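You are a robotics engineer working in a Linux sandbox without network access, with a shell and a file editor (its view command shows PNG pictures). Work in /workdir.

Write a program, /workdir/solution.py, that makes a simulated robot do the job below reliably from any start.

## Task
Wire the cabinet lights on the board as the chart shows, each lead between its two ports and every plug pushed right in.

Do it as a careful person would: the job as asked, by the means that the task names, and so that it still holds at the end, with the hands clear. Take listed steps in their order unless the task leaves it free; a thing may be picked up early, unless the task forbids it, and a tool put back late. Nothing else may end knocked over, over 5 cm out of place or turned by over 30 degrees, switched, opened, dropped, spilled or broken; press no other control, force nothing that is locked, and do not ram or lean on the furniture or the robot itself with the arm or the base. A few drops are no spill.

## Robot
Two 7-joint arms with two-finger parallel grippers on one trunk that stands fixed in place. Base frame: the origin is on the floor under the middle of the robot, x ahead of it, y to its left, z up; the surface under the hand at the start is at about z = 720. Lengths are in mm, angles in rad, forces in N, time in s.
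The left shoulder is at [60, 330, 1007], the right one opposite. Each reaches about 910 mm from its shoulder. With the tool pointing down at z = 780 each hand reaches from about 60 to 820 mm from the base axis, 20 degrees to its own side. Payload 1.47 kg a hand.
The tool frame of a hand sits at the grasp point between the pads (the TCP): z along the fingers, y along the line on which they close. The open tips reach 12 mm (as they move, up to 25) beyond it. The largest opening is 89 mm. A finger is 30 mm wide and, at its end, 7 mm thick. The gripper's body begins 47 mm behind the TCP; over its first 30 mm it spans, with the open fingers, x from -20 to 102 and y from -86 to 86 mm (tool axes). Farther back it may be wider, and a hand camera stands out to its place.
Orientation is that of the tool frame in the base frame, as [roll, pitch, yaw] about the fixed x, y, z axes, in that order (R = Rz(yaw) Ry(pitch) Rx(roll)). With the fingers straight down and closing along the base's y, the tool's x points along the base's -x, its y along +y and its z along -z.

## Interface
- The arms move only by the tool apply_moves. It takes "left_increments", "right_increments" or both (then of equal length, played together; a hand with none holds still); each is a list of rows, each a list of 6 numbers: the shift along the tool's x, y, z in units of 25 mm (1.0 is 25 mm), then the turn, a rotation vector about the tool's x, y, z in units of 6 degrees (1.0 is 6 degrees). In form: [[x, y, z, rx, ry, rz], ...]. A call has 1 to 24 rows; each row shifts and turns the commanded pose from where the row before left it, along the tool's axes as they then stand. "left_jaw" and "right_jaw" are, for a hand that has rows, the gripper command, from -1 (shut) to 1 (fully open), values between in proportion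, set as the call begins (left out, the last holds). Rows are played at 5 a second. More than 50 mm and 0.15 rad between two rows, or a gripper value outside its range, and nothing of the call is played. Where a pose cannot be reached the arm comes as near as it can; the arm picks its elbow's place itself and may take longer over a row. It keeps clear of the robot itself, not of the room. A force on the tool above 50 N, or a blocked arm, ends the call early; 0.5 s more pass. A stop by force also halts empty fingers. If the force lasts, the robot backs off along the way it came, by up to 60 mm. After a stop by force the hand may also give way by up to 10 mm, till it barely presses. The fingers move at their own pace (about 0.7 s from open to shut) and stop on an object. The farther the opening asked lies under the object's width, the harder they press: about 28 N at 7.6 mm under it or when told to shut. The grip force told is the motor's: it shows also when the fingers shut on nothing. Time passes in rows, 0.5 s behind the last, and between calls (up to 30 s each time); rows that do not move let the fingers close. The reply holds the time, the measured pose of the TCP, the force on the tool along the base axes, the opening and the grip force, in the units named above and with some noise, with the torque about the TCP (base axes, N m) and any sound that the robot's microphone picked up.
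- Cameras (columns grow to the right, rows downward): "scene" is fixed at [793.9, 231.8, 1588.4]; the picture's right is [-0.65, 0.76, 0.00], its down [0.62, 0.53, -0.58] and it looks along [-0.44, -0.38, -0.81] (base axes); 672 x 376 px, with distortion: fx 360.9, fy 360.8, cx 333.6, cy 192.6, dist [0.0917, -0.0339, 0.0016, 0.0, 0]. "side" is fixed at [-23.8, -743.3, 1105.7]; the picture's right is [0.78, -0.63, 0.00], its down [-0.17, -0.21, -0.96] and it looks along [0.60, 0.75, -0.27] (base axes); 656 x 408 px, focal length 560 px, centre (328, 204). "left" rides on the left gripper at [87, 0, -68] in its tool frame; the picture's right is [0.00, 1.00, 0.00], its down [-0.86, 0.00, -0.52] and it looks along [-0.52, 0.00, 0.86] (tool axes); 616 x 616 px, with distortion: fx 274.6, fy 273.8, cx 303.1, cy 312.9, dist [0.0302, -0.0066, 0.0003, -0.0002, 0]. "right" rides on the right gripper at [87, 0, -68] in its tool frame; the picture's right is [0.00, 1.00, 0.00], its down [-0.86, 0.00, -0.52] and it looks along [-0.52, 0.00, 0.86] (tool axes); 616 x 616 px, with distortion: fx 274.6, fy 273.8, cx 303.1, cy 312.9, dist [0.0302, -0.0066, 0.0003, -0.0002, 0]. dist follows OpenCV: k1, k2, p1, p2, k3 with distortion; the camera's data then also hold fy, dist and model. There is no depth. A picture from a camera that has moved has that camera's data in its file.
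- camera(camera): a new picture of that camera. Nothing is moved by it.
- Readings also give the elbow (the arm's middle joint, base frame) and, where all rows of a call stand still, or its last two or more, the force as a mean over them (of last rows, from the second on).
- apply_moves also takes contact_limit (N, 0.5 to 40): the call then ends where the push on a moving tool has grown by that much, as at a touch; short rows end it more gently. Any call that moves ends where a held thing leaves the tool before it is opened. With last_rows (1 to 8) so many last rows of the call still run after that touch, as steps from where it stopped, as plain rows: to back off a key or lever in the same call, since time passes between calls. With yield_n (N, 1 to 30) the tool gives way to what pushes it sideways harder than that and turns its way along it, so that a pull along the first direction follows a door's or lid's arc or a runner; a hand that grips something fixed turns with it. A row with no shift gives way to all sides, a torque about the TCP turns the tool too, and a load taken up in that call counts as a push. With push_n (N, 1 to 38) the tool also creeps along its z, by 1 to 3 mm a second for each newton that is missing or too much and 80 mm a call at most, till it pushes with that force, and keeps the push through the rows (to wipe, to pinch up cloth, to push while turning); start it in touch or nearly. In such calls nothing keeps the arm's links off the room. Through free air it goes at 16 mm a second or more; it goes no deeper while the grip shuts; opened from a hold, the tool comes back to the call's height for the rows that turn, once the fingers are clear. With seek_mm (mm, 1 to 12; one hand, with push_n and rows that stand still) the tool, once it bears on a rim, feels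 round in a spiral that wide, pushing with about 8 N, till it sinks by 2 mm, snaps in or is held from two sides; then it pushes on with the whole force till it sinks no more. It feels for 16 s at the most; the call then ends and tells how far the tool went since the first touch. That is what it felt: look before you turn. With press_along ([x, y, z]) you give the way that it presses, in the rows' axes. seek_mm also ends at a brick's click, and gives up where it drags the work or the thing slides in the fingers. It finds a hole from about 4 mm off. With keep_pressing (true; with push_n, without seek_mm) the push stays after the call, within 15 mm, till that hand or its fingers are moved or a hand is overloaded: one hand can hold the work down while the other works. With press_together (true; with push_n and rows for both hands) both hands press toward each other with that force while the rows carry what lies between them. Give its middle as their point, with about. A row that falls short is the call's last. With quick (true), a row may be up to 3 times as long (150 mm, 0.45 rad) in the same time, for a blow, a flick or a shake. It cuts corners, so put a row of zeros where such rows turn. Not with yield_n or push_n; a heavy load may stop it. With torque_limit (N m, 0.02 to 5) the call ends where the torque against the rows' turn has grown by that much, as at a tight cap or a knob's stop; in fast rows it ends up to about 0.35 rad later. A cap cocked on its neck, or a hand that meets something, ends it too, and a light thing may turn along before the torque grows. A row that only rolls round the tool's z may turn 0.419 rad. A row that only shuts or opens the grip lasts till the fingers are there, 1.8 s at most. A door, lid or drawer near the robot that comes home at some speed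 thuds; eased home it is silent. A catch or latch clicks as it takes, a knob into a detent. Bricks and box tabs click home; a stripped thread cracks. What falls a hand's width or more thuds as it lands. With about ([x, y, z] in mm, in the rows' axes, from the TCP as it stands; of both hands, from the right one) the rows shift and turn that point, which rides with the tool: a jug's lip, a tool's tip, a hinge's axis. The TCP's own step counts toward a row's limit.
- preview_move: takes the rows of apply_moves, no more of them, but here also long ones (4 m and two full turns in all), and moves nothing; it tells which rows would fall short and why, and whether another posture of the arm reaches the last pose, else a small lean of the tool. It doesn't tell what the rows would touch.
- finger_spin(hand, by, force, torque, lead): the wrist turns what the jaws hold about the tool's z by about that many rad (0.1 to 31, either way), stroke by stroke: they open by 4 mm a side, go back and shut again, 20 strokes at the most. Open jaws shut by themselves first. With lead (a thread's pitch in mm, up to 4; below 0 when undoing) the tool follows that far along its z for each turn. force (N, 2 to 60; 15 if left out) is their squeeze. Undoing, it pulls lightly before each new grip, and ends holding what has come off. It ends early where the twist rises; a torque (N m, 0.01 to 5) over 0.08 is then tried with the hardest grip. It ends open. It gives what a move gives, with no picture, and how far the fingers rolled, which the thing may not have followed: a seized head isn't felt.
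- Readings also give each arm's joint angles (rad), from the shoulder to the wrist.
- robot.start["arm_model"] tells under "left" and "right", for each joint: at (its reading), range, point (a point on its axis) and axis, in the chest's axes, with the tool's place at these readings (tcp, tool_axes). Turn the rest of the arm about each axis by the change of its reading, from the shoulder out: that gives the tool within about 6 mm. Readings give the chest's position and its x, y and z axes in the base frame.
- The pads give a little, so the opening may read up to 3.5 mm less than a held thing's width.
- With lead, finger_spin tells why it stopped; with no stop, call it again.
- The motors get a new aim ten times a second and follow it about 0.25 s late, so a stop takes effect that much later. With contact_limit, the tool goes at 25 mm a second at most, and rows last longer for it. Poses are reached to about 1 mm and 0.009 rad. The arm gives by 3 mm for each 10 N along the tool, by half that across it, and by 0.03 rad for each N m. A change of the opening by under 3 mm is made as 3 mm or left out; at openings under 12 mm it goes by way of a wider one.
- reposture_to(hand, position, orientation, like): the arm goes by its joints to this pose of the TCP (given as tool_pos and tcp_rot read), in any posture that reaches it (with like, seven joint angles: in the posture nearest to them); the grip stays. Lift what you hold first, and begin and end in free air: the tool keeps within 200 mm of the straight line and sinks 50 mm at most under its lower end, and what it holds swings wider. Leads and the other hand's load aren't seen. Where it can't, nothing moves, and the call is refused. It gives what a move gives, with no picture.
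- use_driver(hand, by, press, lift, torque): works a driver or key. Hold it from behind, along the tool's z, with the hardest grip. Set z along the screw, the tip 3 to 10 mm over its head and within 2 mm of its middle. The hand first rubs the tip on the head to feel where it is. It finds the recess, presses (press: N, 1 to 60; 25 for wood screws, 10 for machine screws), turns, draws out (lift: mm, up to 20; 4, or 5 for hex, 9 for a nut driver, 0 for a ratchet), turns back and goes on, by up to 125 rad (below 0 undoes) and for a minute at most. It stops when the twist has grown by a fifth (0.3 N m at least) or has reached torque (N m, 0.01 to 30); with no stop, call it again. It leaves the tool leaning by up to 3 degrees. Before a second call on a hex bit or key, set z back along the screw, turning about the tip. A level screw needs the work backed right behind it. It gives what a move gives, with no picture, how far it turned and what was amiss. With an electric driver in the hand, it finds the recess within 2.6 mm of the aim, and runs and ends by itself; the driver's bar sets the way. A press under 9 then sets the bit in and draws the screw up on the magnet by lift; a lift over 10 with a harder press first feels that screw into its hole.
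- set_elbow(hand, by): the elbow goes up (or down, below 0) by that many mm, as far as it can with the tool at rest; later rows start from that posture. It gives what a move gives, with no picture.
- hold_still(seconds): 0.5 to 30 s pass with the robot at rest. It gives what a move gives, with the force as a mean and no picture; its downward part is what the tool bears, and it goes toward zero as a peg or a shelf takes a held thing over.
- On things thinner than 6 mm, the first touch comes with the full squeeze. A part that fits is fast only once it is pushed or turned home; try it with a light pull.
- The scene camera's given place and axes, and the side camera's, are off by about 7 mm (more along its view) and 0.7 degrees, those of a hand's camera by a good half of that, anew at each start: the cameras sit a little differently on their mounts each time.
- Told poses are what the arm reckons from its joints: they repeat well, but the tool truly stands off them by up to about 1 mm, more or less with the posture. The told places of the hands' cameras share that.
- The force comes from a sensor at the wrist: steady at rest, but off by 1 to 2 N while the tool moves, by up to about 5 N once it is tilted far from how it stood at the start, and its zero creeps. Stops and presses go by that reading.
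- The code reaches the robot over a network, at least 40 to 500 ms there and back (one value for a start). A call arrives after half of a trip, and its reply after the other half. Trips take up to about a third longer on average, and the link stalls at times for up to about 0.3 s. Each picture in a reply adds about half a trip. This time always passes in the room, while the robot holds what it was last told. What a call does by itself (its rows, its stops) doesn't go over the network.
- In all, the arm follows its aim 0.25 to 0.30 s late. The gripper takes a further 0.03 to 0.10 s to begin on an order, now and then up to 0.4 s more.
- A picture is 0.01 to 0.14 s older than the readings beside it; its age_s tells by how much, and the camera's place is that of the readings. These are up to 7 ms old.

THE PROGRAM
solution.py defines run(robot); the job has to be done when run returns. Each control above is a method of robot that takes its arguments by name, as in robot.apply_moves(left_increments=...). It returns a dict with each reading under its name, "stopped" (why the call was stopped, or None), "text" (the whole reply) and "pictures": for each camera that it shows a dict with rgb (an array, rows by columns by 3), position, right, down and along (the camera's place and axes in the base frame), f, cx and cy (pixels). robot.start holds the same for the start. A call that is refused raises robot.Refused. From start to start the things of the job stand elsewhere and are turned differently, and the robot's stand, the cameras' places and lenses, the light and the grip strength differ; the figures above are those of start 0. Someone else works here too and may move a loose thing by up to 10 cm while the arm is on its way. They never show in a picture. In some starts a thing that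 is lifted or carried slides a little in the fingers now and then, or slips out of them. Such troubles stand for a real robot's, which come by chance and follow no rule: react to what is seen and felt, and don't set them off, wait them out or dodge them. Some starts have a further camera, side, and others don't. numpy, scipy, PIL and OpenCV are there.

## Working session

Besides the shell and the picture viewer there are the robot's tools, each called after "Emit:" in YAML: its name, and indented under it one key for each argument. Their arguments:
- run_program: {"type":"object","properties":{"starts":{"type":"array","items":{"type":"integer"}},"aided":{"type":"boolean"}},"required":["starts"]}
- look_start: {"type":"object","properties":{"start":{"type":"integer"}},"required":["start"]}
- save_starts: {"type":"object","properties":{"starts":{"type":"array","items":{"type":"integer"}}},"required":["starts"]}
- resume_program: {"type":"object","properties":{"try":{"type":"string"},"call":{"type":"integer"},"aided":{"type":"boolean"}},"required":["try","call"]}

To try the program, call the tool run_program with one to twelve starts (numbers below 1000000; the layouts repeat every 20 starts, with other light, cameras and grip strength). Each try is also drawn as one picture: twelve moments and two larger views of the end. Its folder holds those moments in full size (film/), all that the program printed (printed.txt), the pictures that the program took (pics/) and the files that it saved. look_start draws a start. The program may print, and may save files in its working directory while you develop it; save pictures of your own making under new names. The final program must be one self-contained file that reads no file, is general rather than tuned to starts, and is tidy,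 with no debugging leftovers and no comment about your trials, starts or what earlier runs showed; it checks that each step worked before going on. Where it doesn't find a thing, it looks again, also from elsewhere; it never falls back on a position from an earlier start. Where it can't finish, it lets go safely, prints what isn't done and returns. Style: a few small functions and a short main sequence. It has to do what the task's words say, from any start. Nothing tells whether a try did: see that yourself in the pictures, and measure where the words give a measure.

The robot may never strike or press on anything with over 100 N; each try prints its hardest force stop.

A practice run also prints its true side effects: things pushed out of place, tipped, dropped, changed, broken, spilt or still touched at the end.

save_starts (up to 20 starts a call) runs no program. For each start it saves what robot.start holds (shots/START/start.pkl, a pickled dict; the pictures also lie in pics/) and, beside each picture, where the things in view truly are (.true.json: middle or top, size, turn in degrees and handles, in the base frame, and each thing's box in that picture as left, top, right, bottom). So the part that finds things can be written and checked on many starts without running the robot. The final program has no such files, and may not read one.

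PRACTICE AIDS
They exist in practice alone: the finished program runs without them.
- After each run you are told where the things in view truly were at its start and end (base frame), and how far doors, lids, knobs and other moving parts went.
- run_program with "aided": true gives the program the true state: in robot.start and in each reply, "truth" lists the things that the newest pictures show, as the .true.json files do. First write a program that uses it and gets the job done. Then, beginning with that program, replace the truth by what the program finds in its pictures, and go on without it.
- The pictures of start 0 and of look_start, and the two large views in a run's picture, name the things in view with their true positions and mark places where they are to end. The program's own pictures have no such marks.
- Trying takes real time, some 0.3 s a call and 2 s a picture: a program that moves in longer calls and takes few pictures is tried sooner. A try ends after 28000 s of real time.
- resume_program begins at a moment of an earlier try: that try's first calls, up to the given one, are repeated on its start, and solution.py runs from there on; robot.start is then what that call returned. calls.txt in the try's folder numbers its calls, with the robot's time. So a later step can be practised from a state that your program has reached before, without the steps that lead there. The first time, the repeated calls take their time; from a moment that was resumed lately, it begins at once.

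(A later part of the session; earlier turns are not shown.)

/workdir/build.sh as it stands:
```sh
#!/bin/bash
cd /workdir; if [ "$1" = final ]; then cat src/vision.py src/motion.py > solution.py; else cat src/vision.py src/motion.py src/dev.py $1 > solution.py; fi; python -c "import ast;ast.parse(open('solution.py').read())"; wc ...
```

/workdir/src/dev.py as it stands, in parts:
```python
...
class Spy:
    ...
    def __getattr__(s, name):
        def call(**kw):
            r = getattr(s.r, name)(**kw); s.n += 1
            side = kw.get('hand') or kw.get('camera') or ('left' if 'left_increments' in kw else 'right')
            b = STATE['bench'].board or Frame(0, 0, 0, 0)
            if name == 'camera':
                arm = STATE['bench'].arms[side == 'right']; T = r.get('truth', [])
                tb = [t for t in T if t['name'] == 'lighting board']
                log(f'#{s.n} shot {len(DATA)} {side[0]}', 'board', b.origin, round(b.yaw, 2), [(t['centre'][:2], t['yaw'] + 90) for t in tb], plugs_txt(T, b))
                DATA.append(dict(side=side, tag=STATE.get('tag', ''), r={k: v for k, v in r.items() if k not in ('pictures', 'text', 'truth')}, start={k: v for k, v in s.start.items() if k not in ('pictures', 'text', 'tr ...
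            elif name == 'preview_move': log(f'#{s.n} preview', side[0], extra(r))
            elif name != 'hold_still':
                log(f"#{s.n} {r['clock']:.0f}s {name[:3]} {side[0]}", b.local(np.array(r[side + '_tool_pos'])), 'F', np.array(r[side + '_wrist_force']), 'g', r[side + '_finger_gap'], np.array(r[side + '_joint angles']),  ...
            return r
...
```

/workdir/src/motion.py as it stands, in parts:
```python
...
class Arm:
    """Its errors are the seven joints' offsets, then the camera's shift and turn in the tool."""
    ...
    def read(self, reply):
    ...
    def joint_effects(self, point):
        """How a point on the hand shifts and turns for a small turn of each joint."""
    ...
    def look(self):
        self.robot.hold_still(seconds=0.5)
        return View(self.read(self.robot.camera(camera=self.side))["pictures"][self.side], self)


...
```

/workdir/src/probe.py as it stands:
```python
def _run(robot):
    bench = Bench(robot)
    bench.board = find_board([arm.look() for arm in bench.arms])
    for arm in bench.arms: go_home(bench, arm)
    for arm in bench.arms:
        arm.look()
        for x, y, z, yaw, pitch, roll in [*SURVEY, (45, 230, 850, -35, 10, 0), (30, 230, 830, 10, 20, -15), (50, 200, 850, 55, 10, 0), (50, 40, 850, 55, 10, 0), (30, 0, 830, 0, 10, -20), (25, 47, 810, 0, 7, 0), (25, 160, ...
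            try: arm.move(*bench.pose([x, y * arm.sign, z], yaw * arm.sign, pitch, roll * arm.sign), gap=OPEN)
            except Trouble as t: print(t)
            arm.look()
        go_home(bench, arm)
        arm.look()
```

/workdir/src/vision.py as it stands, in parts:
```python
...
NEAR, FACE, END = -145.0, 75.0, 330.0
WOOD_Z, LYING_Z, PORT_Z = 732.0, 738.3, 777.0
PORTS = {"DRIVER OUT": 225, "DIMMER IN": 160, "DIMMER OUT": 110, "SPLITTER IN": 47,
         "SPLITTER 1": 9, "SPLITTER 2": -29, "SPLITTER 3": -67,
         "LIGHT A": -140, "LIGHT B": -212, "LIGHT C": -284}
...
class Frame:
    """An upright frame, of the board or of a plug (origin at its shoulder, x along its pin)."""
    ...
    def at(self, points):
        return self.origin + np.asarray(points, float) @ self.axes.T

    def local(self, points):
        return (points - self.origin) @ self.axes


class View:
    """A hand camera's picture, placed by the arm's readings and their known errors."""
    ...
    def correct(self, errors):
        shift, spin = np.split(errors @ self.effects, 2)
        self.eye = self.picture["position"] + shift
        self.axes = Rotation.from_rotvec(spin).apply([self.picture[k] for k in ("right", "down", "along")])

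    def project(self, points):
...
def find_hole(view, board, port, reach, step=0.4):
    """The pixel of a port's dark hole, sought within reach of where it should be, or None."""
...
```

Emit:
run_program:
  starts: [21,30,46,51,56]
  aided: true

```text
start 21: the program ran to its end; ended at 2 s after 2 calls; force stops 0; side effects: none; picture: runs/010_start21/film.png
truly, at the start (base frame, mm): red lead middle [604.0, 193.0, 735.0]; red plug middle [678.0, 223.0, 738.0], turned -93.0 degrees; red plug middle [674.0, 153.0, 738.0], turned -93.0 degrees; yellow lead middle [597.0, 83.0, 735.0]; yellow plug middle [672.0, 113.0, 738.0], turned -93.0 degrees; yellow plug middle [668.0, 43.0, 738.0], turned -93.0 degrees; blue lead middle [542.0, -305.0, 735.0]; blue plug middle [652.0, -236.0, 738.0], turned -93.0 degrees; blue plug middle [643.0, -386.0, 738.0], turned -93.0 degrees; green lead middle [567.0, -146.0, 735.0]; green plug middle [659.0, -107.0, 738.0], turned -93.0 degrees; green plug middle [654.0, -196.0, 738.0], turned -93.0 degrees; black lead middle [591.0, -27.0, 735.0]; black plug middle [665.0, 3.0, 738.0], turned -93.0 degrees; black plug middle [661.0, -67.0, 738.0], turned -93.0 degrees; lighting board middle [633.0, -80.0, 767.0], turned -93.0 degrees
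truly, at the end (base frame, mm): red lead middle [604.0, 193.0, 735.0]; red plug middle [678.0, 223.0, 738.0], turned -93.0 degrees; red plug middle [674.0, 153.0, 738.0], turned -93.0 degrees; yellow lead middle [597.0, 83.0, 735.0]; yellow plug middle [672.0, 113.0, 738.0], turned -93.0 degrees; yellow plug middle [668.0, 43.0, 738.0], turned -93.0 degrees; blue lead middle [542.0, -305.0, 735.0]; blue plug middle [652.0, -236.0, 738.0], turned -93.0 degrees; blue plug middle [643.0, -386.0, 738.0], turned -93.0 degrees; green lead middle [567.0, -146.0, 735.0]; green plug middle [659.0, -107.0, 738.0], turned -93.0 degrees; green plug middle [654.0, -196.0, 738.0], turned -93.0 degrees; black lead middle [591.0, -27.0, 735.0]; black plug middle [665.0, 3.0, 738.0], turned -93.0 degrees; black plug middle [661.0, -67.0, 738.0], turned -93.0 degrees; lighting board middle [633.0, -80.0, 767.0], turned -93.0 degrees
board([arm.look() for arm in bench.arms])
                              ~~~~~~~~^^
  File "solution.py", line 308, in look
    return View(self.read(self.robot.camera(camera=self.side))["pictures"][self.side], self)
                ~~~~~~~~~^^^^^^^^^^^^^^^^^^^^^^^^^^^^^^^^^^^^^
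  File "solution.py", line 240, in read
    self.told, angles, self.force, self.gap, self.joints = (
    ^^^^^^^^^^^^^^^^^^^^^^^^^^^^^^^^^^^^^^^^^^^^^^^^^^^^
  File "solution.py", line 241, in <genexpr>
    np.array(reply[f"{self.side}_{name}"], float)
             ~~~~~^^^^^^^^^^^^^^^^^^^^^^^
KeyError: 'left_tool_pos'

start 30: the program ran to its end; ended at 1 s after 2 calls; force stops 0; side effects: none; picture: runs/010_start30/film.png
truly, at the start (base frame, mm): red lead middle [407.0, 162.0, 735.0]; red plug middle [482.0, 193.0, 738.0], turned -94.0 degrees; red plug middle [477.0, 123.0, 738.0], turned -93.0 degrees; yellow lead middle [400.0, 53.0, 735.0]; yellow plug middle [475.0, 83.0, 738.0], turned -94.0 degrees; yellow plug middle [470.0, 13.0, 738.0], turned -93.0 degrees; blue lead middle [343.0, -335.0, 735.0]; blue plug middle [453.0, -267.0, 738.0], turned -94.0 degrees; blue plug middle [444.0, -416.0, 738.0], turned -94.0 degrees; green lead middle [369.0, -176.0, 735.0]; green plug middle [461.0, -137.0, 738.0], turned -94.0 degrees; green plug middle [456.0, -227.0, 738.0], turned -94.0 degrees; black lead middle [394.0, -57.0, 735.0]; black plug middle [468.0, -27.0, 738.0], turned -94.0 degrees; black plug middle [464.0, -97.0, 738.0], turned -93.0 degrees; lighting board middle [436.0, -110.0, 767.0], turned -94.0 degrees
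truly, at the end (base frame, mm): red lead middle [407.0, 162.0, 735.0]; red plug middle [482.0, 193.0, 738.0], turned -94.0 degrees; red plug middle [477.0, 123.0, 738.0], turned -93.0 degrees; yellow lead middle [400.0, 53.0, 735.0]; yellow plug middle [475.0, 83.0, 738.0], turned -94.0 degrees; yellow plug middle [470.0, 13.0, 738.0], turned -93.0 degrees; blue lead middle [343.0, -335.0, 735.0]; blue plug middle [453.0, -267.0, 738.0], turned -94.0 degrees; blue plug middle [444.0, -416.0, 738.0], turned -94.0 degrees; green lead middle [369.0, -176.0, 735.0]; green plug middle [461.0, -137.0, 738.0], turned -94.0 degrees; green plug middle [456.0, -227.0, 738.0], turned -94.0 degrees; black lead middle [394.0, -57.0, 735.0]; black plug middle [468.0, -27.0, 738.0], turned -94.0 degrees; black plug middle [464.0, -97.0, 738.0], turned -93.0 degrees; lighting board middle [436.0, -110.0, 767.0], turned -94.0 degrees
board([arm.look() for arm in bench.arms])
                              ~~~~~~~~^^
  File "solution.py", line 308, in look
    return View(self.read(self.robot.camera(camera=self.side))["pictures"][self.side], self)
                ~~~~~~~~~^^^^^^^^^^^^^^^^^^^^^^^^^^^^^^^^^^^^^
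  File "solution.py", line 240, in read
    self.told, angles, self.force, self.gap, self.joints = (
    ^^^^^^^^^^^^^^^^^^^^^^^^^^^^^^^^^^^^^^^^^^^^^^^^^^^^
  File "solution.py", line 241, in <genexpr>
    np.array(reply[f"{self.side}_{name}"], float)
             ~~~~~^^^^^^^^^^^^^^^^^^^^^^^
KeyError: 'left_tool_pos'

start 46: the program ran to its end; ended at 1 s after 2 calls; force stops 0; side effects: none; picture: runs/010_start46/film.png
truly, at the start (base frame, mm): red lead middle [598.0, 324.0, 735.0]; red plug middle [672.0, 356.0, 738.0], turned -92.0 degrees; red plug middle [669.0, 286.0, 738.0], turned -92.0 degrees; yellow lead middle [594.0, 214.0, 735.0]; yellow plug middle [668.0, 246.0, 738.0], turned -92.0 degrees; yellow plug middle [665.0, 176.0, 738.0], turned -92.0 degrees; blue lead middle [546.0, -175.0, 735.0]; blue plug middle [655.0, -104.0, 738.0], turned -92.0 degrees; blue plug middle [649.0, -253.0, 738.0], turned -92.0 degrees; green lead middle [568.0, -15.0, 735.0]; green plug middle [659.0, 26.0, 738.0], turned -92.0 degrees; green plug middle [656.0, -64.0, 738.0], turned -92.0 degrees; black lead middle [590.0, 104.0, 735.0]; black plug middle [663.0, 136.0, 738.0], turned -92.0 degrees; black plug middle [661.0, 66.0, 738.0], turned -92.0 degrees; lighting board middle [633.0, 52.0, 767.0], turned -92.0 degrees
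truly, at the end (base frame, mm): red lead middle [598.0, 324.0, 735.0]; red plug middle [672.0, 356.0, 738.0], turned -92.0 degrees; red plug middle [669.0, 286.0, 738.0], turned -92.0 degrees; yellow lead middle [594.0, 214.0, 735.0]; yellow plug middle [668.0, 246.0, 738.0], turned -92.0 degrees; yellow plug middle [665.0, 176.0, 738.0], turned -92.0 degrees; blue lead middle [546.0, -175.0, 735.0]; blue plug middle [655.0, -104.0, 738.0], turned -92.0 degrees; blue plug middle [649.0, -253.0, 738.0], turned -92.0 degrees; green lead middle [568.0, -15.0, 735.0]; green plug middle [659.0, 26.0, 738.0], turned -92.0 degrees; green plug middle [656.0, -64.0, 738.0], turned -92.0 degrees; black lead middle [590.0, 104.0, 735.0]; black plug middle [663.0, 136.0, 738.0], turned -92.0 degrees; black plug middle [661.0, 66.0, 738.0], turned -92.0 degrees; lighting board middle [633.0, 52.0, 767.0], turned -92.0 degrees
board([arm.look() for arm in bench.arms])
                              ~~~~~~~~^^
  File "solution.py", line 308, in look
    return View(self.read(self.robot.camera(camera=self.side))["pictures"][self.side], self)
                ~~~~~~~~~^^^^^^^^^^^^^^^^^^^^^^^^^^^^^^^^^^^^^
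  File "solution.py", line 240, in read
    self.told, angles, self.force, self.gap, self.joints = (
    ^^^^^^^^^^^^^^^^^^^^^^^^^^^^^^^^^^^^^^^^^^^^^^^^^^^^
  File "solution.py", line 241, in <genexpr>
    np.array(reply[f"{self.side}_{name}"], float)
             ~~~~~^^^^^^^^^^^^^^^^^^^^^^^
KeyError: 'left_tool_pos'

start 51: the program ran to its end; ended at 2 s after 2 calls; force stops 0; side effects: none; picture: runs/010_start51/film.png
truly, at the start (base frame, mm): red lead middle [596.0, 363.0, 735.0]; red plug middle [668.0, 398.0, 738.0], turned -89.0 degrees; red plug middle [669.0, 328.0, 738.0], turned -89.0 degrees; yellow lead middle [598.0, 253.0, 735.0]; yellow plug middle [670.0, 288.0, 738.0], turned -89.0 degrees; yellow plug middle [671.0, 218.0, 738.0], turned -89.0 degrees; blue lead middle [570.0, -138.0, 735.0]; blue plug middle [675.0, -62.0, 738.0], turned -89.0 degrees; blue plug middle [677.0, -211.0, 738.0], turned -89.0 degrees; green lead middle [584.0, 22.0, 735.0]; green plug middle [673.0, 68.0, 738.0], turned -89.0 degrees; green plug middle [674.0, -22.0, 738.0], turned -89.0 degrees; black lead middle [600.0, 143.0, 735.0]; black plug middle [672.0, 178.0, 738.0], turned -89.0 degrees; black plug middle [673.0, 108.0, 738.0], turned -89.0 degrees
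truly, at the end (base frame, mm): red lead middle [596.0, 363.0, 735.0]; red plug middle [668.0, 398.0, 738.0], turned -89.0 degrees; red plug middle [669.0, 328.0, 738.0], turned -89.0 degrees; yellow lead middle [598.0, 253.0, 735.0]; yellow plug middle [670.0, 288.0, 738.0], turned -89.0 degrees; yellow plug middle [671.0, 218.0, 738.0], turned -89.0 degrees; blue lead middle [570.0, -138.0, 735.0]; blue plug middle [675.0, -62.0, 738.0], turned -89.0 degrees; blue plug middle [677.0, -211.0, 738.0], turned -89.0 degrees; green lead middle [584.0, 22.0, 735.0]; green plug middle [673.0, 68.0, 738.0], turned -89.0 degrees; green plug middle [674.0, -22.0, 738.0], turned -89.0 degrees; black lead middle [600.0, 143.0, 735.0]; black plug middle [672.0, 178.0, 738.0], turned -89.0 degrees; black plug middle [673.0, 108.0, 738.0], turned -89.0 degrees
board([arm.look() for arm in bench.arms])
                              ~~~~~~~~^^
  File "solution.py", line 308, in look
    return View(self.read(self.robot.camera(camera=self.side))["pictures"][self.side], self)
                ~~~~~~~~~^^^^^^^^^^^^^^^^^^^^^^^^^^^^^^^^^^^^^
  File "solution.py", line 240, in read
    self.told, angles, self.force, self.gap, self.joints = (
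    ^^^^^^^^^^^^^^^^^^^^^^^^^^^^^^^^^^^^^^^^^^^^^^^^^^^^
  File "solution.py", line 241, in <genexpr>
    np.array(reply[f"{self.side}_{name}"], float)
             ~~~~~^^^^^^^^^^^^^^^^^^^^^^^
KeyError: 'left_tool_pos'

start 56: the program ran to its end; ended at 2 s after 2 calls; force stops 0; side effects: none; picture: runs/010_start56/film.png
truly, at the start (base frame, mm): red lead middle [508.0, 154.0, 735.0]; red plug middle [583.0, 183.0, 738.0], turned -94.0 degrees; red plug middle [578.0, 114.0, 738.0], turned -94.0 degrees; yellow lead middle [500.0, 44.0, 735.0]; yellow plug middle [575.0, 74.0, 738.0], turned -94.0 degrees; yellow plug middle [570.0, 4.0, 738.0], turned -94.0 degrees; blue lead middle [439.0, -343.0, 735.0]; blue plug middle [550.0, -276.0, 738.0], turned -94.0 degrees; blue plug middle [539.0, -425.0, 738.0], turned -94.0 degrees; green lead middle [467.0, -184.0, 735.0]; green plug middle [559.0, -146.0, 738.0], turned -94.0 degrees; green plug middle [553.0, -235.0, 738.0], turned -94.0 degrees; black lead middle [492.0, -66.0, 735.0]; black plug middle [567.0, -36.0, 738.0], turned -94.0 degrees; black plug middle [562.0, -106.0, 738.0], turned -94.0 degrees; lighting board middle [534.0, -119.0, 767.0], turned -94.0 degrees
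truly, at the end (base frame, mm): red lead middle [508.0, 154.0, 735.0]; red plug middle [583.0, 183.0, 738.0], turned -94.0 degrees; red plug middle [578.0, 114.0, 738.0], turned -94.0 degrees; yellow lead middle [500.0, 44.0, 735.0]; yellow plug middle [575.0, 74.0, 738.0], turned -94.0 degrees; yellow plug middle [570.0, 4.0, 738.0], turned -94.0 degrees; blue lead middle [439.0, -343.0, 735.0]; blue plug middle [550.0, -276.0, 738.0], turned -94.0 degrees; blue plug middle [539.0, -425.0, 738.0], turned -94.0 degrees; green lead middle [467.0, -184.0, 735.0]; green plug middle [559.0, -146.0, 738.0], turned -94.0 degrees; green plug middle [553.0, -235.0, 738.0], turned -94.0 degrees; black lead middle [492.0, -66.0, 735.0]; black plug middle [567.0, -36.0, 738.0], turned -94.0 degrees; black plug middle [562.0, -106.0, 738.0], turned -94.0 degrees; lighting board middle [534.0, -119.0, 767.0], turned -94.0 degrees
board([arm.look() for arm in bench.arms])
                              ~~~~~~~~^^
  File "solution.py", line 308, in look
    return View(self.read(self.robot.camera(camera=self.side))["pictures"][self.side], self)
                ~~~~~~~~~^^^^^^^^^^^^^^^^^^^^^^^^^^^^^^^^^^^^^
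  File "solution.py", line 240, in read
    self.told, angles, self.force, self.gap, self.joints = (
    ^^^^^^^^^^^^^^^^^^^^^^^^^^^^^^^^^^^^^^^^^^^^^^^^^^^^
  File "solution.py", line 241, in <genexpr>
    np.array(reply[f"{self.side}_{name}"], float)
             ~~~~~^^^^^^^^^^^^^^^^^^^^^^^
KeyError: 'left_tool_pos'
```

```bash
cd /workdir && python - <<'EOF'
m=open('src/motion.py').read()
m=m.replace('''        self.robot.hold_still(seconds=0.5)
        return View(self.read(self.robot.camera(camera=self.side))["pictures"][self.side], self)''','''        self.read(self.robot.hold_still(seconds=0.5))
        return View(self.robot.camera(camera=self.side)["pictures"][self.side], self)''')
open('src/motion.py','w').write(m)
d=open('src/dev.py').read()
d=d.replace("r={k: v for k, v in r.items() if k not in","r={k: v for k, v in STATE['still'].items() if k not in")
d=d.replace("            elif name != 'hold_still':","            elif name == 'hold_still': STATE['still'] = r\n            else:")
open('src/dev.py','w').write(d)
EOF
./build.sh src/probe.py
```

```text
652 solution.py
```

Emit:
run_program:
  starts: [21,30]
  aided: true

```text
start 21: the program ran to its end; ended at 126 s after 102 calls; force stops 0; side effects: none; picture: runs/011_start21/film.png
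truly, at the start (base frame, mm): red lead middle [604.0, 193.0, 735.0]; red plug middle [678.0, 223.0, 738.0], turned -93.0 degrees; red plug middle [674.0, 153.0, 738.0], turned -93.0 degrees; yellow lead middle [597.0, 83.0, 735.0]; yellow plug middle [672.0, 113.0, 738.0], turned -93.0 degrees; yellow plug middle [668.0, 43.0, 738.0], turned -93.0 degrees; blue lead middle [542.0, -305.0, 735.0]; blue plug middle [652.0, -236.0, 738.0], turned -93.0 degrees; blue plug middle [643.0, -386.0, 738.0], turned -93.0 degrees; green lead middle [567.0, -146.0, 735.0]; green plug middle [659.0, -107.0, 738.0], turned -93.0 degrees; green plug middle [654.0, -196.0, 738.0], turned -93.0 degrees; black lead middle [591.0, -27.0, 735.0]; black plug middle [665.0, 3.0, 738.0], turned -93.0 degrees; black plug middle [661.0, -67.0, 738.0], turned -93.0 degrees; lighting board middle [633.0, -80.0, 767.0], turned -93.0 degrees
truly, at the end (base frame, mm): red lead middle [604.0, 193.0, 735.0]; red plug middle [678.0, 223.0, 738.0], turned -93.0 degrees; red plug middle [674.0, 153.0, 738.0], turned -93.0 degrees; yellow lead middle [597.0, 83.0, 735.0]; yellow plug middle [672.0, 113.0, 738.0], turned -93.0 degrees; yellow plug middle [668.0, 43.0, 738.0], turned -93.0 degrees; blue lead middle [542.0, -305.0, 735.0]; blue plug middle [652.0, -236.0, 738.0], turned -93.0 degrees; blue plug middle [643.0, -386.0, 738.0], turned -93.0 degrees; green lead middle [567.0, -146.0, 735.0]; green plug middle [659.0, -107.0, 738.0], turned -93.0 degrees; green plug middle [654.0, -196.0, 738.0], turned -93.0 degrees; black lead middle [591.0, -27.0, 735.0]; black plug middle [665.0, 3.0, 738.0], turned -93.0 degrees; black plug middle [661.0, -67.0, 738.0], turned -93.0 degrees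; lighting board middle [633.0, -80.0, 767.0], turned -93.0 degrees

start 30: the program ran to its end; ended at 105 s after 102 calls; force stops 0; side effects: none; picture: runs/011_start30/film.png
truly, at the start (base frame, mm): red lead middle [407.0, 162.0, 735.0]; red plug middle [482.0, 193.0, 738.0], turned -94.0 degrees; red plug middle [477.0, 123.0, 738.0], turned -93.0 degrees; yellow lead middle [400.0, 53.0, 735.0]; yellow plug middle [475.0, 83.0, 738.0], turned -94.0 degrees; yellow plug middle [470.0, 13.0, 738.0], turned -93.0 degrees; blue lead middle [343.0, -335.0, 735.0]; blue plug middle [453.0, -267.0, 738.0], turned -94.0 degrees; blue plug middle [444.0, -416.0, 738.0], turned -94.0 degrees; green lead middle [369.0, -176.0, 735.0]; green plug middle [461.0, -137.0, 738.0], turned -94.0 degrees; green plug middle [456.0, -227.0, 738.0], turned -94.0 degrees; black lead middle [394.0, -57.0, 735.0]; black plug middle [468.0, -27.0, 738.0], turned -94.0 degrees; black plug middle [464.0, -97.0, 738.0], turned -93.0 degrees; lighting board middle [436.0, -110.0, 767.0], turned -94.0 degrees
truly, at the end (base frame, mm): red lead middle [407.0, 162.0, 735.0]; red plug middle [482.0, 193.0, 738.0], turned -94.0 degrees; red plug middle [477.0, 123.0, 738.0], turned -93.0 degrees; yellow lead middle [400.0, 53.0, 735.0]; yellow plug middle [475.0, 83.0, 738.0], turned -94.0 degrees; yellow plug middle [470.0, 13.0, 738.0], turned -93.0 degrees; blue lead middle [343.0, -335.0, 735.0]; blue plug middle [453.0, -267.0, 738.0], turned -94.0 degrees; blue plug middle [444.0, -416.0, 738.0], turned -94.0 degrees; green lead middle [369.0, -176.0, 735.0]; green plug middle [461.0, -137.0, 738.0], turned -94.0 degrees; green plug middle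 [456.0, -227.0, 738.0], turned -94.0 degrees; black lead middle [394.0, -57.0, 735.0]; black plug middle [468.0, -27.0, 738.0], turned -94.0 degrees; black plug middle [464.0, -97.0, 738.0], turned -93.0 degrees; lighting board middle [436.0, -110.0, 767.0], turned -94.0 degrees
```

```bash
cd /workdir && cat > lib.py <<'EOF'
import pickle,sys,time,types
exec(open('src/vision.py').read()); exec(open('src/motion.py').read())
np.set_printoptions(precision=1,suppress=True,linewidth=200)
def load(r): return pickle.load(open(f'runs/{r}/data.pkl','rb'))
def mk(d,errors=None):
    if 'r' not in d:
        return View(d['pic'],types.SimpleNamespace(axes=d['R'],position=d['p'],gap=d['gap'],errors=np.r_[np.zeros(7),d['m']],joint_effects=lambda p:np.zeros((7,6))))
    a=Arm(types.SimpleNamespace(start=d['start']),d['side']); a.errors=d['m'] if errors is None else errors; a.read(d['r'])
    v=View(d['pic'],a); v.arm=a; return v
def tboard(d):
    tb=[t for t in d['T'] if t['name']=='lighting board']
    return Frame(*tb[0]['centre'][:2],0,tb[0]['yaw']+90) if tb else None
def dboard(d): return Frame(d['board'][0],d['board'][1],d.get('bz',0),d['board'][2])
EOF
cat > t19.py <<'EOF'
from lib import *
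for r in sys.argv[1:]:
    D=load(r); b0=tboard(D[0]); V=[]
    for i,d in enumerate(D[2:]):
        v=mk(d); H=[(p,find_hole(v,b0,p,18)) for p in PORTS]; H=[([FACE,PORTS[p],PORT_Z],u) for p,u in H if u is not None]
        V.append((i%16,int(d['side']=='right'),v,np.array([h[0] for h in H]).reshape(-1,3),np.array([h[1] for h in H]).reshape(-1,2)))
    print(r,b0.origin,b0.yaw,[len(v[3]) for v in V])
    def res(x,W):
        b=Frame(*x[:4]); out=[]
        for i,s,v,p,u in W:
            v.correct(x[4:].reshape(2,13)[s]); out.append((v.project(b.at(p))-u).ravel())
        return out
    def fit(idx,sq):
        W=[v for v in V if v[0] in idx]; pr=np.tile(np.r_[[sq]*7,[10]*3,[.02]*3],2)
        x=np.r_[b0.origin,b0.yaw,np.zeros(26)]
        for loss in('soft_l1','cauchy'):
            f=least_squares(lambda x:np.concatenate([x[2:3]/2,x[4:]/pr]+res(x,W)),x,x_scale='jac',loss=loss); x=f.x
        return x,f
    def tcp(x):
        b=Frame(*x[:4]); return np.array([b.local(v.arm.told+(x[4:].reshape(2,13)[s][:7]@v.arm.joint_effects(v.arm.told))[:3]) for i,s,v,p,u in V if i in(12,13,14)])
    ref=None
    for name,idx,sq in(('all',range(16),.03),('all.005',range(16),.005),('all0',range(16),1e-6),('6',range(1,7),.03),('11',range(1,12),.03),('11.01',range(1,12),.01)):
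        x,f=fit(idx,sq); e=x[4:].reshape(2,13)*np.r_[[1000]*7,1,1,1,[1000]*3]
        ref=tcp(x) if ref is None else ref
        print(name,x[:4],'res',np.percentile(abs(np.concatenate(res(x,V))),[50,80,95])*10,f.nfev)
        print('  ',e[0],'\n  ',e[1],'\n   tcp',(tcp(x)-ref).ravel())
EOF
python t19.py 011_start21 011_start30
```

```text
011_start21 [633. -80.   0.] -3.0 [5, 6, 5, 6, 4, 4, 4, 3, 3, 3, 4, 2, 5, 4, 3, 5, 6, 6, 8, 6, 4, 4, 5, 6, 4, 2, 4, 6, 3, 5, 3, 6]
all [633.7 -80.    0.5  -3.2] res [1.2 2.5 4.6] 3
   [-13.3   6.4   9.7  -7.5   2.1   9.8   4.1  -6.5  -2.6   3.3   8.8  -2.2   1.4] 
   [ 1.   0.2 -0.5 -0.4 -0.6  0.4 -3.1 -2.8 -0.9 -3.1 -1.7 -7.7 -1. ] 
   tcp [0. 0. 0. 0. 0. 0. 0. 0. 0. 0. 0. 0. 0. 0. 0. 0. 0. 0.]
all.005 [633.7 -80.2   0.5  -3.2] res [1.3 2.5 4.6] 4
   [-13.1   6.2   9.6  -7.4   2.2   9.4   0.3  -6.5  -2.9   3.4   8.8  -2.   -2.2] 
   [ 0.8  0.2 -0.5 -0.4 -0.6  0.4 -0.3 -2.8 -1.1 -3.1 -1.7 -7.7 -3.8] 
   tcp [-0.  -0.   0.1 -0.   0.   0.1 -0.1  0.   0.1  0.   0.   0.   0.   0.   0.   0.   0.   0. ]
all0 [633.5 -80.8   0.5  -3.2] res [ 4.  14.6 45.5] 14
   [ -0.    0.   -0.   -0.   -0.    0.    0.   -9.3   2.9   2.5  22.6   5.  -10.4] 
   [-0.  -0.  -0.  -0.  -0.   0.  -0.  -2.9 -1.8 -3.  -1.4 -7.2 -5.2] 
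   tcp [-2.5 -5.3 -0.2 -2.4 -4.7 -1.8 -2.  -4.4 -1.5  0.2  0.6  0.2  0.1  0.6  0.2  0.   0.7  0.1]
6 [634.1 -80.7   0.3  -3.4] res [ 1.5  5.4 11.6] 3
   [-11.8   4.2   7.   -6.7   2.9   6.1   1.1  -6.4  -3.1   4.3   8.   -1.6   0.9] 
   [ 0.5  1.7 -1.  -1.8 -1.1  0.8 -2.7 -2.5 -0.7 -3.4 -1.4 -8.5 -0.3] 
   tcp [-0.1  0.1  0.9 -0.5  0.4  0.4 -0.7  0.5  0.5  0.1 -0.1 -0.4  0.4 -0.1 -0.3  0.5 -0.1 -0.2]
11 [633.5 -80.4   0.1  -3.2] res [1.4 2.9 7.3] 3
   [-12.7   6.1   9.4  -7.1   2.4   9.1   3.5  -6.4  -2.7   3.6   8.1  -2.    0.5] 
   [ 1.2  1.8 -1.3 -1.2 -1.2  1.  -3.5 -2.7 -0.9 -3.5 -2.4 -8.4 -1.3] 
   tcp [-0.1 -0.   0.3 -0.1  0.   0.3 -0.1  0.   0.3  0.2 -0.  -0.5  0.2  0.1 -0.4  0.2  0.1 -0.3]
11.01 [633.6 -80.6   0.1  -3.2] res [1.3 3.  7.2] 6
   [-12.5   6.    9.3  -7.    2.4   8.8   1.   -6.5  -2.9   3.6   7.9  -1.9  -1.9] 
   [ 1.   1.8 -1.3 -1.2 -1.2  1.  -1.  -2.7 -1.1 -3.5 -2.4 -8.4 -3.8] 
   tcp [-0.1 -0.   0.4 -0.1  0.   0.3 -0.1  0.   0.3  0.2  0.  -0.5  0.2  0.1 -0.4  0.2  0.1 -0.3]
011_start30 [ 436. -110.    0.] -4.0 [5, 7, 6, 6, 4, 4, 4, 4, 3, 3, 3, 5, 5, 4, 3, 5, 6, 7, 8, 5, 4, 4, 5, 6, 3, 2, 4, 5, 3, 3, 2, 6]
all [ 436.1 -110.7    0.1   -3.7] res [1.4 2.8 4.3] 7
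   [ 1.5  0.1  0.5 -1.5  0.1  1.5 -1.6  0.5  1.2  7.6 -3.   2.  -1.3] 
   [-3.4 -0.6 -0.6 -0.2  0.  -0.7 -1.  -2.4  2.8  1.9  7.9  0.5 -0.3] 
   tcp [0. 0. 0. 0. 0. 0. 0. 0. 0. 0. 0. 0. 0. 0. 0. 0. 0. 0.]
all.005 [ 436.1 -110.6    0.1   -3.7] res [1.4 2.8 4.4] 5
   [ 1.2  0.1  0.5 -1.2  0.1  1.4 -0.1  0.6  1.4  7.6 -3.   1.9  0.1] 
   [-3.1 -0.6 -0.7 -0.3  0.1 -0.8 -0.1 -2.3  2.7  1.9  8.   0.4 -1.2] 
   tcp [ 0. -0. -0.  0. -0. -0.  0. -0. -0. -0.  0.  0. -0. -0.  0. -0. -0.  0.]
all0 [ 435.9 -109.4    0.1   -3.6] res [2.9 5.3 8.6] 4
   [ 0.   0.   0.   0.   0.   0.   0.   0.8  2.   7.3 -3.   1.2  1. ] 
   [-0.  -0.  -0.  -0.   0.   0.   0.  -3.2  2.8  1.7  8.4  3.3  2.1] 
   tcp [ 0.5 -0.5 -0.4  0.4 -0.6 -0.3  0.3 -0.6 -0.3 -0.8  0.2  0.1 -0.4  0.3  0.1 -0.2  0.3  0.1]
6 [ 435.5 -112.5    0.6   -3.8] res [ 2.4  9.5 18.6] 6
   [ 2.1 -3.9  3.2  0.   2.3 -0.8 -1.3  0.5  1.2  9.  -5.5  1.6 -0.8] 
   [-7.7 -0.9 -0.9  1.  -1.4  1.4 -1.6 -2.   2.7  0.8  3.5 -0.4 -1.6] 
   tcp [-0.5  0.   1.5 -0.2  0.5  0.9 -0.2  0.4  0.6  0.8 -0.5 -1.   0.1 -0.  -1.1 -0.1 -0.1 -1.1]
11 [ 436.1 -110.8    0.1   -3.7] res [1.8 3.2 6.1] 6
   [ 1.6  0.7  0.3 -1.9  0.2  1.6 -1.9  0.4  1.3  7.5 -2.8  3.1 -1.4] 
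   [-3.   0.2 -2.  -0.6  0.3 -1.6 -2.  -2.4  2.6  1.8  8.3  1.1 -1.1] 
   tcp [ 0.   0.  -0.1  0.1  0.   0.1  0.1  0.   0.1  0.1  0.  -0.1  0.1  0.1 -0.   0.   0.1  0. ]
11.01 [ 436.1 -110.7    0.    -3.7] res [1.8 3.1 6. ] 5
   [ 1.5  0.6  0.4 -1.8  0.2  1.5 -0.6  0.4  1.4  7.4 -2.8  3.1 -0.1] 
   [-2.9  0.1 -1.9 -0.6  0.3 -1.5 -0.6 -2.4  2.5  1.8  8.3  1.1 -2.5] 
   tcp [ 0.   0.  -0.1  0.1  0.   0.   0.1 -0.   0.   0.1  0.  -0.1  0.1  0.1 -0.   0.   0.1  0. ]
```

```bash
cd /workdir && grep -n -B12 -A6 "fell short" runs/009_start21/log.txt | grep -v " shot " | cut -c1-200 | sed -n 1,26p; grep -n -B8 -A3 "left the\|leaves" runs/009_start21/log.txt | cut -c1-330 | head -30; grep -n -B3 -A8 "force" runs/009_start26/log.txt | cut -c1-330 | head -16
```

```text
759-<< track_board 1 [636.1 -75.5   0.9] -4.23
760-<< line_up [ 25.6 245.3 738.3] 18
761->> pick_up
762-#514 642s app l [  5.6 238.9 773.4] F [0.1 0.  0. ] g 23.9 [-0.6  1.3  1.3  1.6 -1.4  1.3 -1.9] [ 326  444 1075]
763-#515 643s app l [  5.4 236.5 761.1] F [ 0.4 -2.6  3.4] g 24.5 [-0.6  1.3  1.3  1.6 -1.4  1.3 -1.9] [ 327  444 1070]
764-#516 644s app l [  5.7 236.6 766.7] F [-1.2 -0.3 12.1] g 0.0 [-0.6  1.3  1.3  1.6 -1.4  1.3 -1.9] [ 325  444 1074]
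765-#517 646s app l [  5.5 236.9 767. ] F [-0.2 -0.2  0.5] g 23.9 [-0.6  1.3  1.3  1.6 -1.4  1.3 -1.9] [ 326  444 1074]
766-!! pick_up Trouble('the plug was not gripped well')
767-!! carry Trouble('the plug was not gripped well')
768->> carry red DIMMER IN
769->> overview
770-#518 648s app l [  6.2 238.2 870.9] F [0.6 0.  0.3] g 23.9 [-0.6  1.2  1.4  1.5 -1.3  1.4 -2. ] [ 314  438 1117]
771:!! overview Trouble('the left hand fell short')
772:!! carry Trouble('the left hand fell short')
773->> carry red DRIVER OUT
774->> overview
775-#519 649s rep l [-39.7 230.6 950.4] F [ 0.   0.6 -0.2] g 23.9 [-0.8  1.   1.6  1.7 -1.1  1.4 -2.1] [ 274  459 1167]
776-#520 650s rep r [ -40.1 -230.6  950.2] F [0.3 0.1 0.4] g 0.0 [-1.3  0.4  1.5  2.  -0.6  1.  -2.4] [ 148 -438 1270]
--
788-<< track_board 1 [636.2 -75.7   0.9] -4.23
789-<< line_up [ 25.3 246.  738.3] 19
790->> pick_up
791-#526 656s app l [  5.2 239.7 774.2] F [0.1 0.4 0.6] g 23.9 [-0.6  1.2  1.3  1.6 -1.3  1.2 -1.9] [ 323  439 1092]
792-#527 657s app l [  4.6 237.7 761.2] F [ 0.9 -1.7  3.2] g 24.5 [-0.6  1.2  1.3  1.6 -1.4  1.2 -1.9] [ 326  440 1084]
793-#528 659s app l [  5.8 237.1 766.5] F [-2.9 -0.9 11.4] g 0.0 [-0.6  1.2  1.3  1.6 -1.4  1.2 -1.9] [ 326  438 1086]
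794-#529 661s app l [  5.7 237.6 767. ] F [-0.1 -0.4  0. ] g 23.9 [-0.6  1.2  1.3  1.6 -1.4  1.2 -1.9] [ 325  438 1087]
907-#603 shot 95 l board [638.5 -76.3   0.9] -4.23 [([644.0, -80.0], -5.0)] red(32,290,737;8,90) red(45,231,775;-1,90) yel(22,176,737;47,90) yel(68,43,776;-2,91) blu(67,4,776;0,91) blu(63,-287,776;-3,91) gre(66,-33,776;0,91) gre(63,-216,776;-3,91) bla(65,-71,775;-2,92) bla(64,-143,776;-1,91)
908->> track_board
909-<< track_board 1 [643.2 -76.7   0.9] -4.23
910-#604 754s app l [ 41.9 225.  799.8] F [-0.2  0.1 -0.1] g 11.2 [-0.4  1.2  1.2  1.4 -1.2  1.2 -2.4] [ 335  397 1098]
911->> push_home
912-#605 755s app l [ 45.2 225.1 800.8] F [ 0.  -0.2  0. ] g 11.2 [-0.4  1.2  1.2  1.3 -1.2  1.2 -2.4] [ 336  394 1096]
913-#606 756s app l [ 46.3 223.9 800. ] F [-4.8  0.6  1.6] g 11.2 [-0.4  1.2  1.2  1.3 -1.2  1.2 -2.4] [ 338  392 1094]
914-#607 757s app l [ 46.6 223.4 800.2] F [-10.8   1.4   1.5] g 11.2 [-0.4  1.2  1.2  1.3 -1.2  1.2 -2.4] [ 337  388 1094]
915:#608 758s app l [ 53.6 225.2 802.3] F [-0.1 -0.1  0.1] g 0.0 [-0.4  1.2  1.2  1.3 -1.2  1.2 -2.4] [ 339  388 1092] stopped in row 1 (left hand): the held thing left the tool; the commanded pose is now the measured one
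916-<< push_home False
917-#609 760s app l [ 23.7 224.4 802.2] F [-0.1  0.1  0.5] g 0.0 [-0.5  1.1  1.2  1.5 -1.2  1.2 -2.3] [ 328  408 1110]
918-#610 761s app r [-115.9   85.7  779.7] F [-0.1 -0.2  0.5] g 0.0 [-0.1  0.9  1.   1.7 -0.9  1.  -1.9] [ 311 -318 1165]
664->> hold_board DRIVER OUT
665-#440 451s app r [-120.7   83.5  836.4] F [0. 0. 0.] g 0.0 [ 0.3  0.9  0.9  1.4 -0.8  1.2 -1.9] [ 294 -225 1156]
666-#441 453s app r [-123.8   84.9  761. ] F [ 0.2 -0.1  0.3] g 0.0 [ 0.3  1.   0.8  1.4 -0.9  1.  -1.8] [ 307 -216 1129]
667:#442 454s app r [-127.3   85.1  757.7] F [-0.9 -0.9  0.8] g 0.0 [ 0.3  1.   0.8  1.4 -0.9  1.  -1.8] [ 306 -215 1127] stops so far: 1, the hardest at 50 N stopped in row 1 (right hand): the force on the tool passed its limit at 50 N (the readings are from after the stop); the commanded pose is now the measured one
668-#443 456s app r [-112.8   85.1  781.9] F [ 0.2 -0.2 -0.1] g 0.0 [ 0.3  1.   0.8  1.3 -0.8  1.1 -1.9] [ 305 -217 1132] stops so far: 1, the hardest at 50 N
669-!! plug_in Trouble('the board could not be held')
670-#444 456s app l [ 32.8 225.4 824.5] F [-0.1  0.2 -0.4] g 12.5 [-0.7  0.9  1.   1.7 -0.9  1.  -2.6] [ 274  449 1177] stops so far: 1, the hardest at 50 N
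671->> lay_down
672-#445 458s app l [ 24.9 291.5 826.5] F [-0.2  0.  -0.4] g 12.5 [-0.7  0.8  0.8  1.7 -0.8  1.  -2. ] [ 261  440 1196] stops so far: 1, the hardest at 50 N
673-#446 459s app l [ 25.5 292.4 771. ] F [ 0.   0.1 -0.2] g 12.5 [-0.6  0.8  0.8  1.7 -0.9  0.9 -1.9] [ 277  446 1172] stops so far: 1, the hardest at 50 N
674-#447 460s app l [ 24.  292.2 759.7] F [ 0.3  0.2 -0.2] g 12.5 [-0.6  0.9  0.8  1.7 -0.9  0.9 -1.9] [ 280  447 1168] stops so far: 1, the hardest at 50 N
675-#448 462s app l [ 23.9 292.3 759.5] F [ 0.2  0.  -0.1] g 24.2 [-0.6  0.9  0.8  1.7 -0.9  0.9 -1.9] [ 280  447 1168] stops so far: 1, the hardest at 50 N
```

```bash
cd /workdir && for r in 008_start0 009_start21 009_start26 009_start30 009_start31; do echo $r $(grep -B1 "heard: snap" runs/$r/log.txt | grep -v "snap\|--" | sed 's/.*F \[ *\([-0-9.]*\).*/\1/'); done; grep -A12 ">> push_home" runs/009_start26/log.txt | sed -n 1,28p | cut -c1-80;  grep -A12 ">> push_home" runs/009_start21/log.txt | tail -60 | head -30| cut -c1-80
```

```text
008_start0 -19.8 -15.9 -17.9 -15.5 -14. -12.6 -11.3 -8.1 -22.2 -18.4
009_start21 -8.1 -13.9 -8.7 -18.2 -15.7 -14.2 -17.7
009_start26 -19.5 -13.3 -21.7 -14.6 -14.1 -17.1 -15.7 -17.1 -20.4 -15.8
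009_start30 -17.9 -9.7 -9.8 -12.7 -22.1 -14.9 -16.4 -17. -8.4
009_start31 -18.2 -19.3 -9.9 -17.8 -19.9 -9.2 -11.4 -9.2 -17.4
>> push_home
#54 58s app r [  45.1 -283.7  798.3] F [-1.1  0.5  2. ] g 12.5 [-0.5  0.8  0.8  
#55 59s app r [  46.6 -283.8  798.7] F [-5.8  0.7  2.6] g 12.5 [-0.5  0.8  0.8  
#56 60s app r [  47.3 -283.4  798.6] F [-8.   0.1  2.4] g 12.5 [-0.5  0.8  0.8  
#57 61s app r [  49.1 -283.9  798.9] F [-12.4   0.7   2.2] g 12.5 [-0.5  0.8  0.
#58 62s app r [  49.6 -283.9  799. ] F [-14.6   0.7   1.6] g 12.5 [-0.5  0.8  0.
#59 62s app r [  50.2 -283.5  799.1] F [-17.6  -0.2   3.5] g 12.5 [-0.5  0.8  0.
#60 63s app r [  50.6 -283.5  799.3] F [-19.5   0.    1.7] g 12.5 [-0.5  0.8  0.
#61 64s app r [  54.1 -283.9  799.2] F [-15.7   1.3  -0.5] g 12.5 [-0.5  0.9  0.
#62 65s app r [  53.9 -284.   798.9] F [-1.6  3.  -5.8] g 12.5 [-0.5  0.8  0.8  
#63 66s app r [  53.8 -283.9  798.8] F [-2.9  1.8 -2.3] g 12.5 [-0.5  0.8  0.8  
#64 66s app r [  53.8 -283.9  798.8] F [-2.7  1.7 -2.6] g 12.5 [-0.5  0.8  0.8  
#65 67s app r [  53.7 -283.9  798.7] F [-1.7  0.9 -3.9] g 12.5 [-0.5  0.8  0.8  
--
>> push_home
#110 119s app r [  45.6 -211.6  798.4] F [-1.3  0.1  0.1] g 12.5 [-0.3  0.9  0.8
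#111 120s app r [  47.6 -211.5  798.7] F [-4.3 -0.2  1.4] g 12.5 [-0.3  0.9  0.8
#112 121s app r [  49.2 -211.5  798.6] F [-8.3 -0.2  2.6] g 12.5 [-0.3  0.9  0.8
#113 122s app r [  50.  -211.4  798.7] F [-12.   -1.    2.7] g 12.5 [-0.3  0.9  
#114 123s app r [  50.7 -211.5  798.7] F [-14.3  -0.9   2.4] g 12.5 [-0.3  0.9  
#115 123s app r [  52.2 -211.6  798.8] F [-13.3  -0.2  -0.7] g 12.5 [-0.3  0.9  
#116 124s app r [  54.8 -211.5  798.8] F [-13.7  -0.7  -0.6] g 12.5 [-0.3  0.9  
#117 125s app r [  54.6 -211.7  798.5] F [-0.6  3.7 -4.5] g 12.5 [-0.3  0.9  0.8
#118 126s app r [  54.6 -211.6  798.5] F [-3.6  1.6 -1.4] g 12.5 [-0.3  0.9  0.8
<< push_home True
#119 127s app r [  54.3 -211.8  798.8] F [-0.6  0.   0.9] g 24.2 [-0.3  0.9  0.8
#120 129s app l [-119.6   61.1  762.6] F [-0.4  0.2 -0.1] g 0.0 [-0.5  0.8  1.  
--
#380 479s app l [ 49.2 109.2 799.4] F [-26.3   3.9   0.5] g 12.4 [-0.   1.1  0.9
#381 480s app l [ 50.3 109.2 799.8] F [-27.1   3.9   0. ] g 12.4 [-0.   1.1  0.9
#382 481s app l [ 53.  109.3 800.8] F [-27.    3.3   0.9] g 12.4 [-0.   1.1  0.9
#383 482s app l [ 54.9 109.2 801.8] F [-26.6   3.3   1.2] g 12.4 [-0.   1.2  0.9
--
>> push_home
#442 554s app l [ 46.2 160.2 799.1] F [-0.1 -0.5  0.3] g 12.1 [-0.1  1.   0.8  1
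#443 554s app l [ 47.3 159.6 796.9] F [-4.5  0.5  1. ] g 12.1 [-0.1  1.   0.8  1
#444 556s app l [ 47.6 159.6 797.2] F [-11.5   3.2   2.4] g 12.1 [-0.1  1.   0.8
#445 556s app l [ 47.7 159.5 797.3] F [-14.4   3.4   2.5] g 12.1 [-0.1  1.   0.8
#446 558s app l [ 47.8 159.5 797.4] F [-18.6   4.2   3.5] g 12.1 [-0.1  1.   0.8
#447 558s app l [ 47.9 159.6 797.6] F [-21.3   3.7   2. ] g 12.1 [-0.1  1.   0.8
#448 560s app l [ 48.1 159.5 797.8] F [-25.2   5.    2.2] g 12.4 [-0.1  1.   0.8
#449 560s app l [ 48.4 159.3 797.9] F [-29.2   5.3   2.7] g 12.4 [-0.1  1.   0.8
#450 562s app l [ 49.4 159.3 798.1] F [-29.3   4.6   0.8] g 12.4 [-0.1  1.1  0.8
#451 562s app l [ 50.9 159.6 798.5] F [-29.2   3.4   0.8] g 12.1 [-0.1  1.1  0.8
#452 564s app l [ 52.9 159.3 798.9] F [-28.6   3.6   1.1] g 12.1 [-0.1  1.1  0.8
#453 564s app l [ 57.1 159.5 801.6] F [-24.4   1.4   2.1] g 12.1 [-0.1  1.1  0.8
--
>> push_home
#494 617s app l [ 44.3 159.9 798.5] F [-3.7  0.6  1.3] g 12.1 [-0.3  1.4  1.4  1
#495 618s app l [ 44.6 159.7 798.8] F [-13.8   3.8   2.1] g 12.1 [-0.3  1.4  1.4
#496 618s app l [ 44.7 159.5 798.8] F [-15.7   4.3   2.9] g 12.4 [-0.3  1.4  1.4
#497 620s app l [ 44.3 160.9 800.1] F [-2.6 -0.3 -0.8] g 12.4 [-0.3  1.4  1.4  1
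<< push_home False
#498 621s app l [ 15.2 161.8 801.5] F [-0.1 -0.3  0.1] g 12.4 [-0.4  1.4  1.4  1
#499 623s app r [-118.9  -94.5  761.7] F [0.2 0.4 0.4] g 0.0 [-0.6  0.7  1.   2.
!! plug_in Trouble('the plug did not snap into DIMMER IN')
#500 624s app l [ 14.9 162.1 824.3] F [ 0.1 -0.1  0.1] g 12.4 [-0.4  1.3  1.4  1
>> lay_down
```

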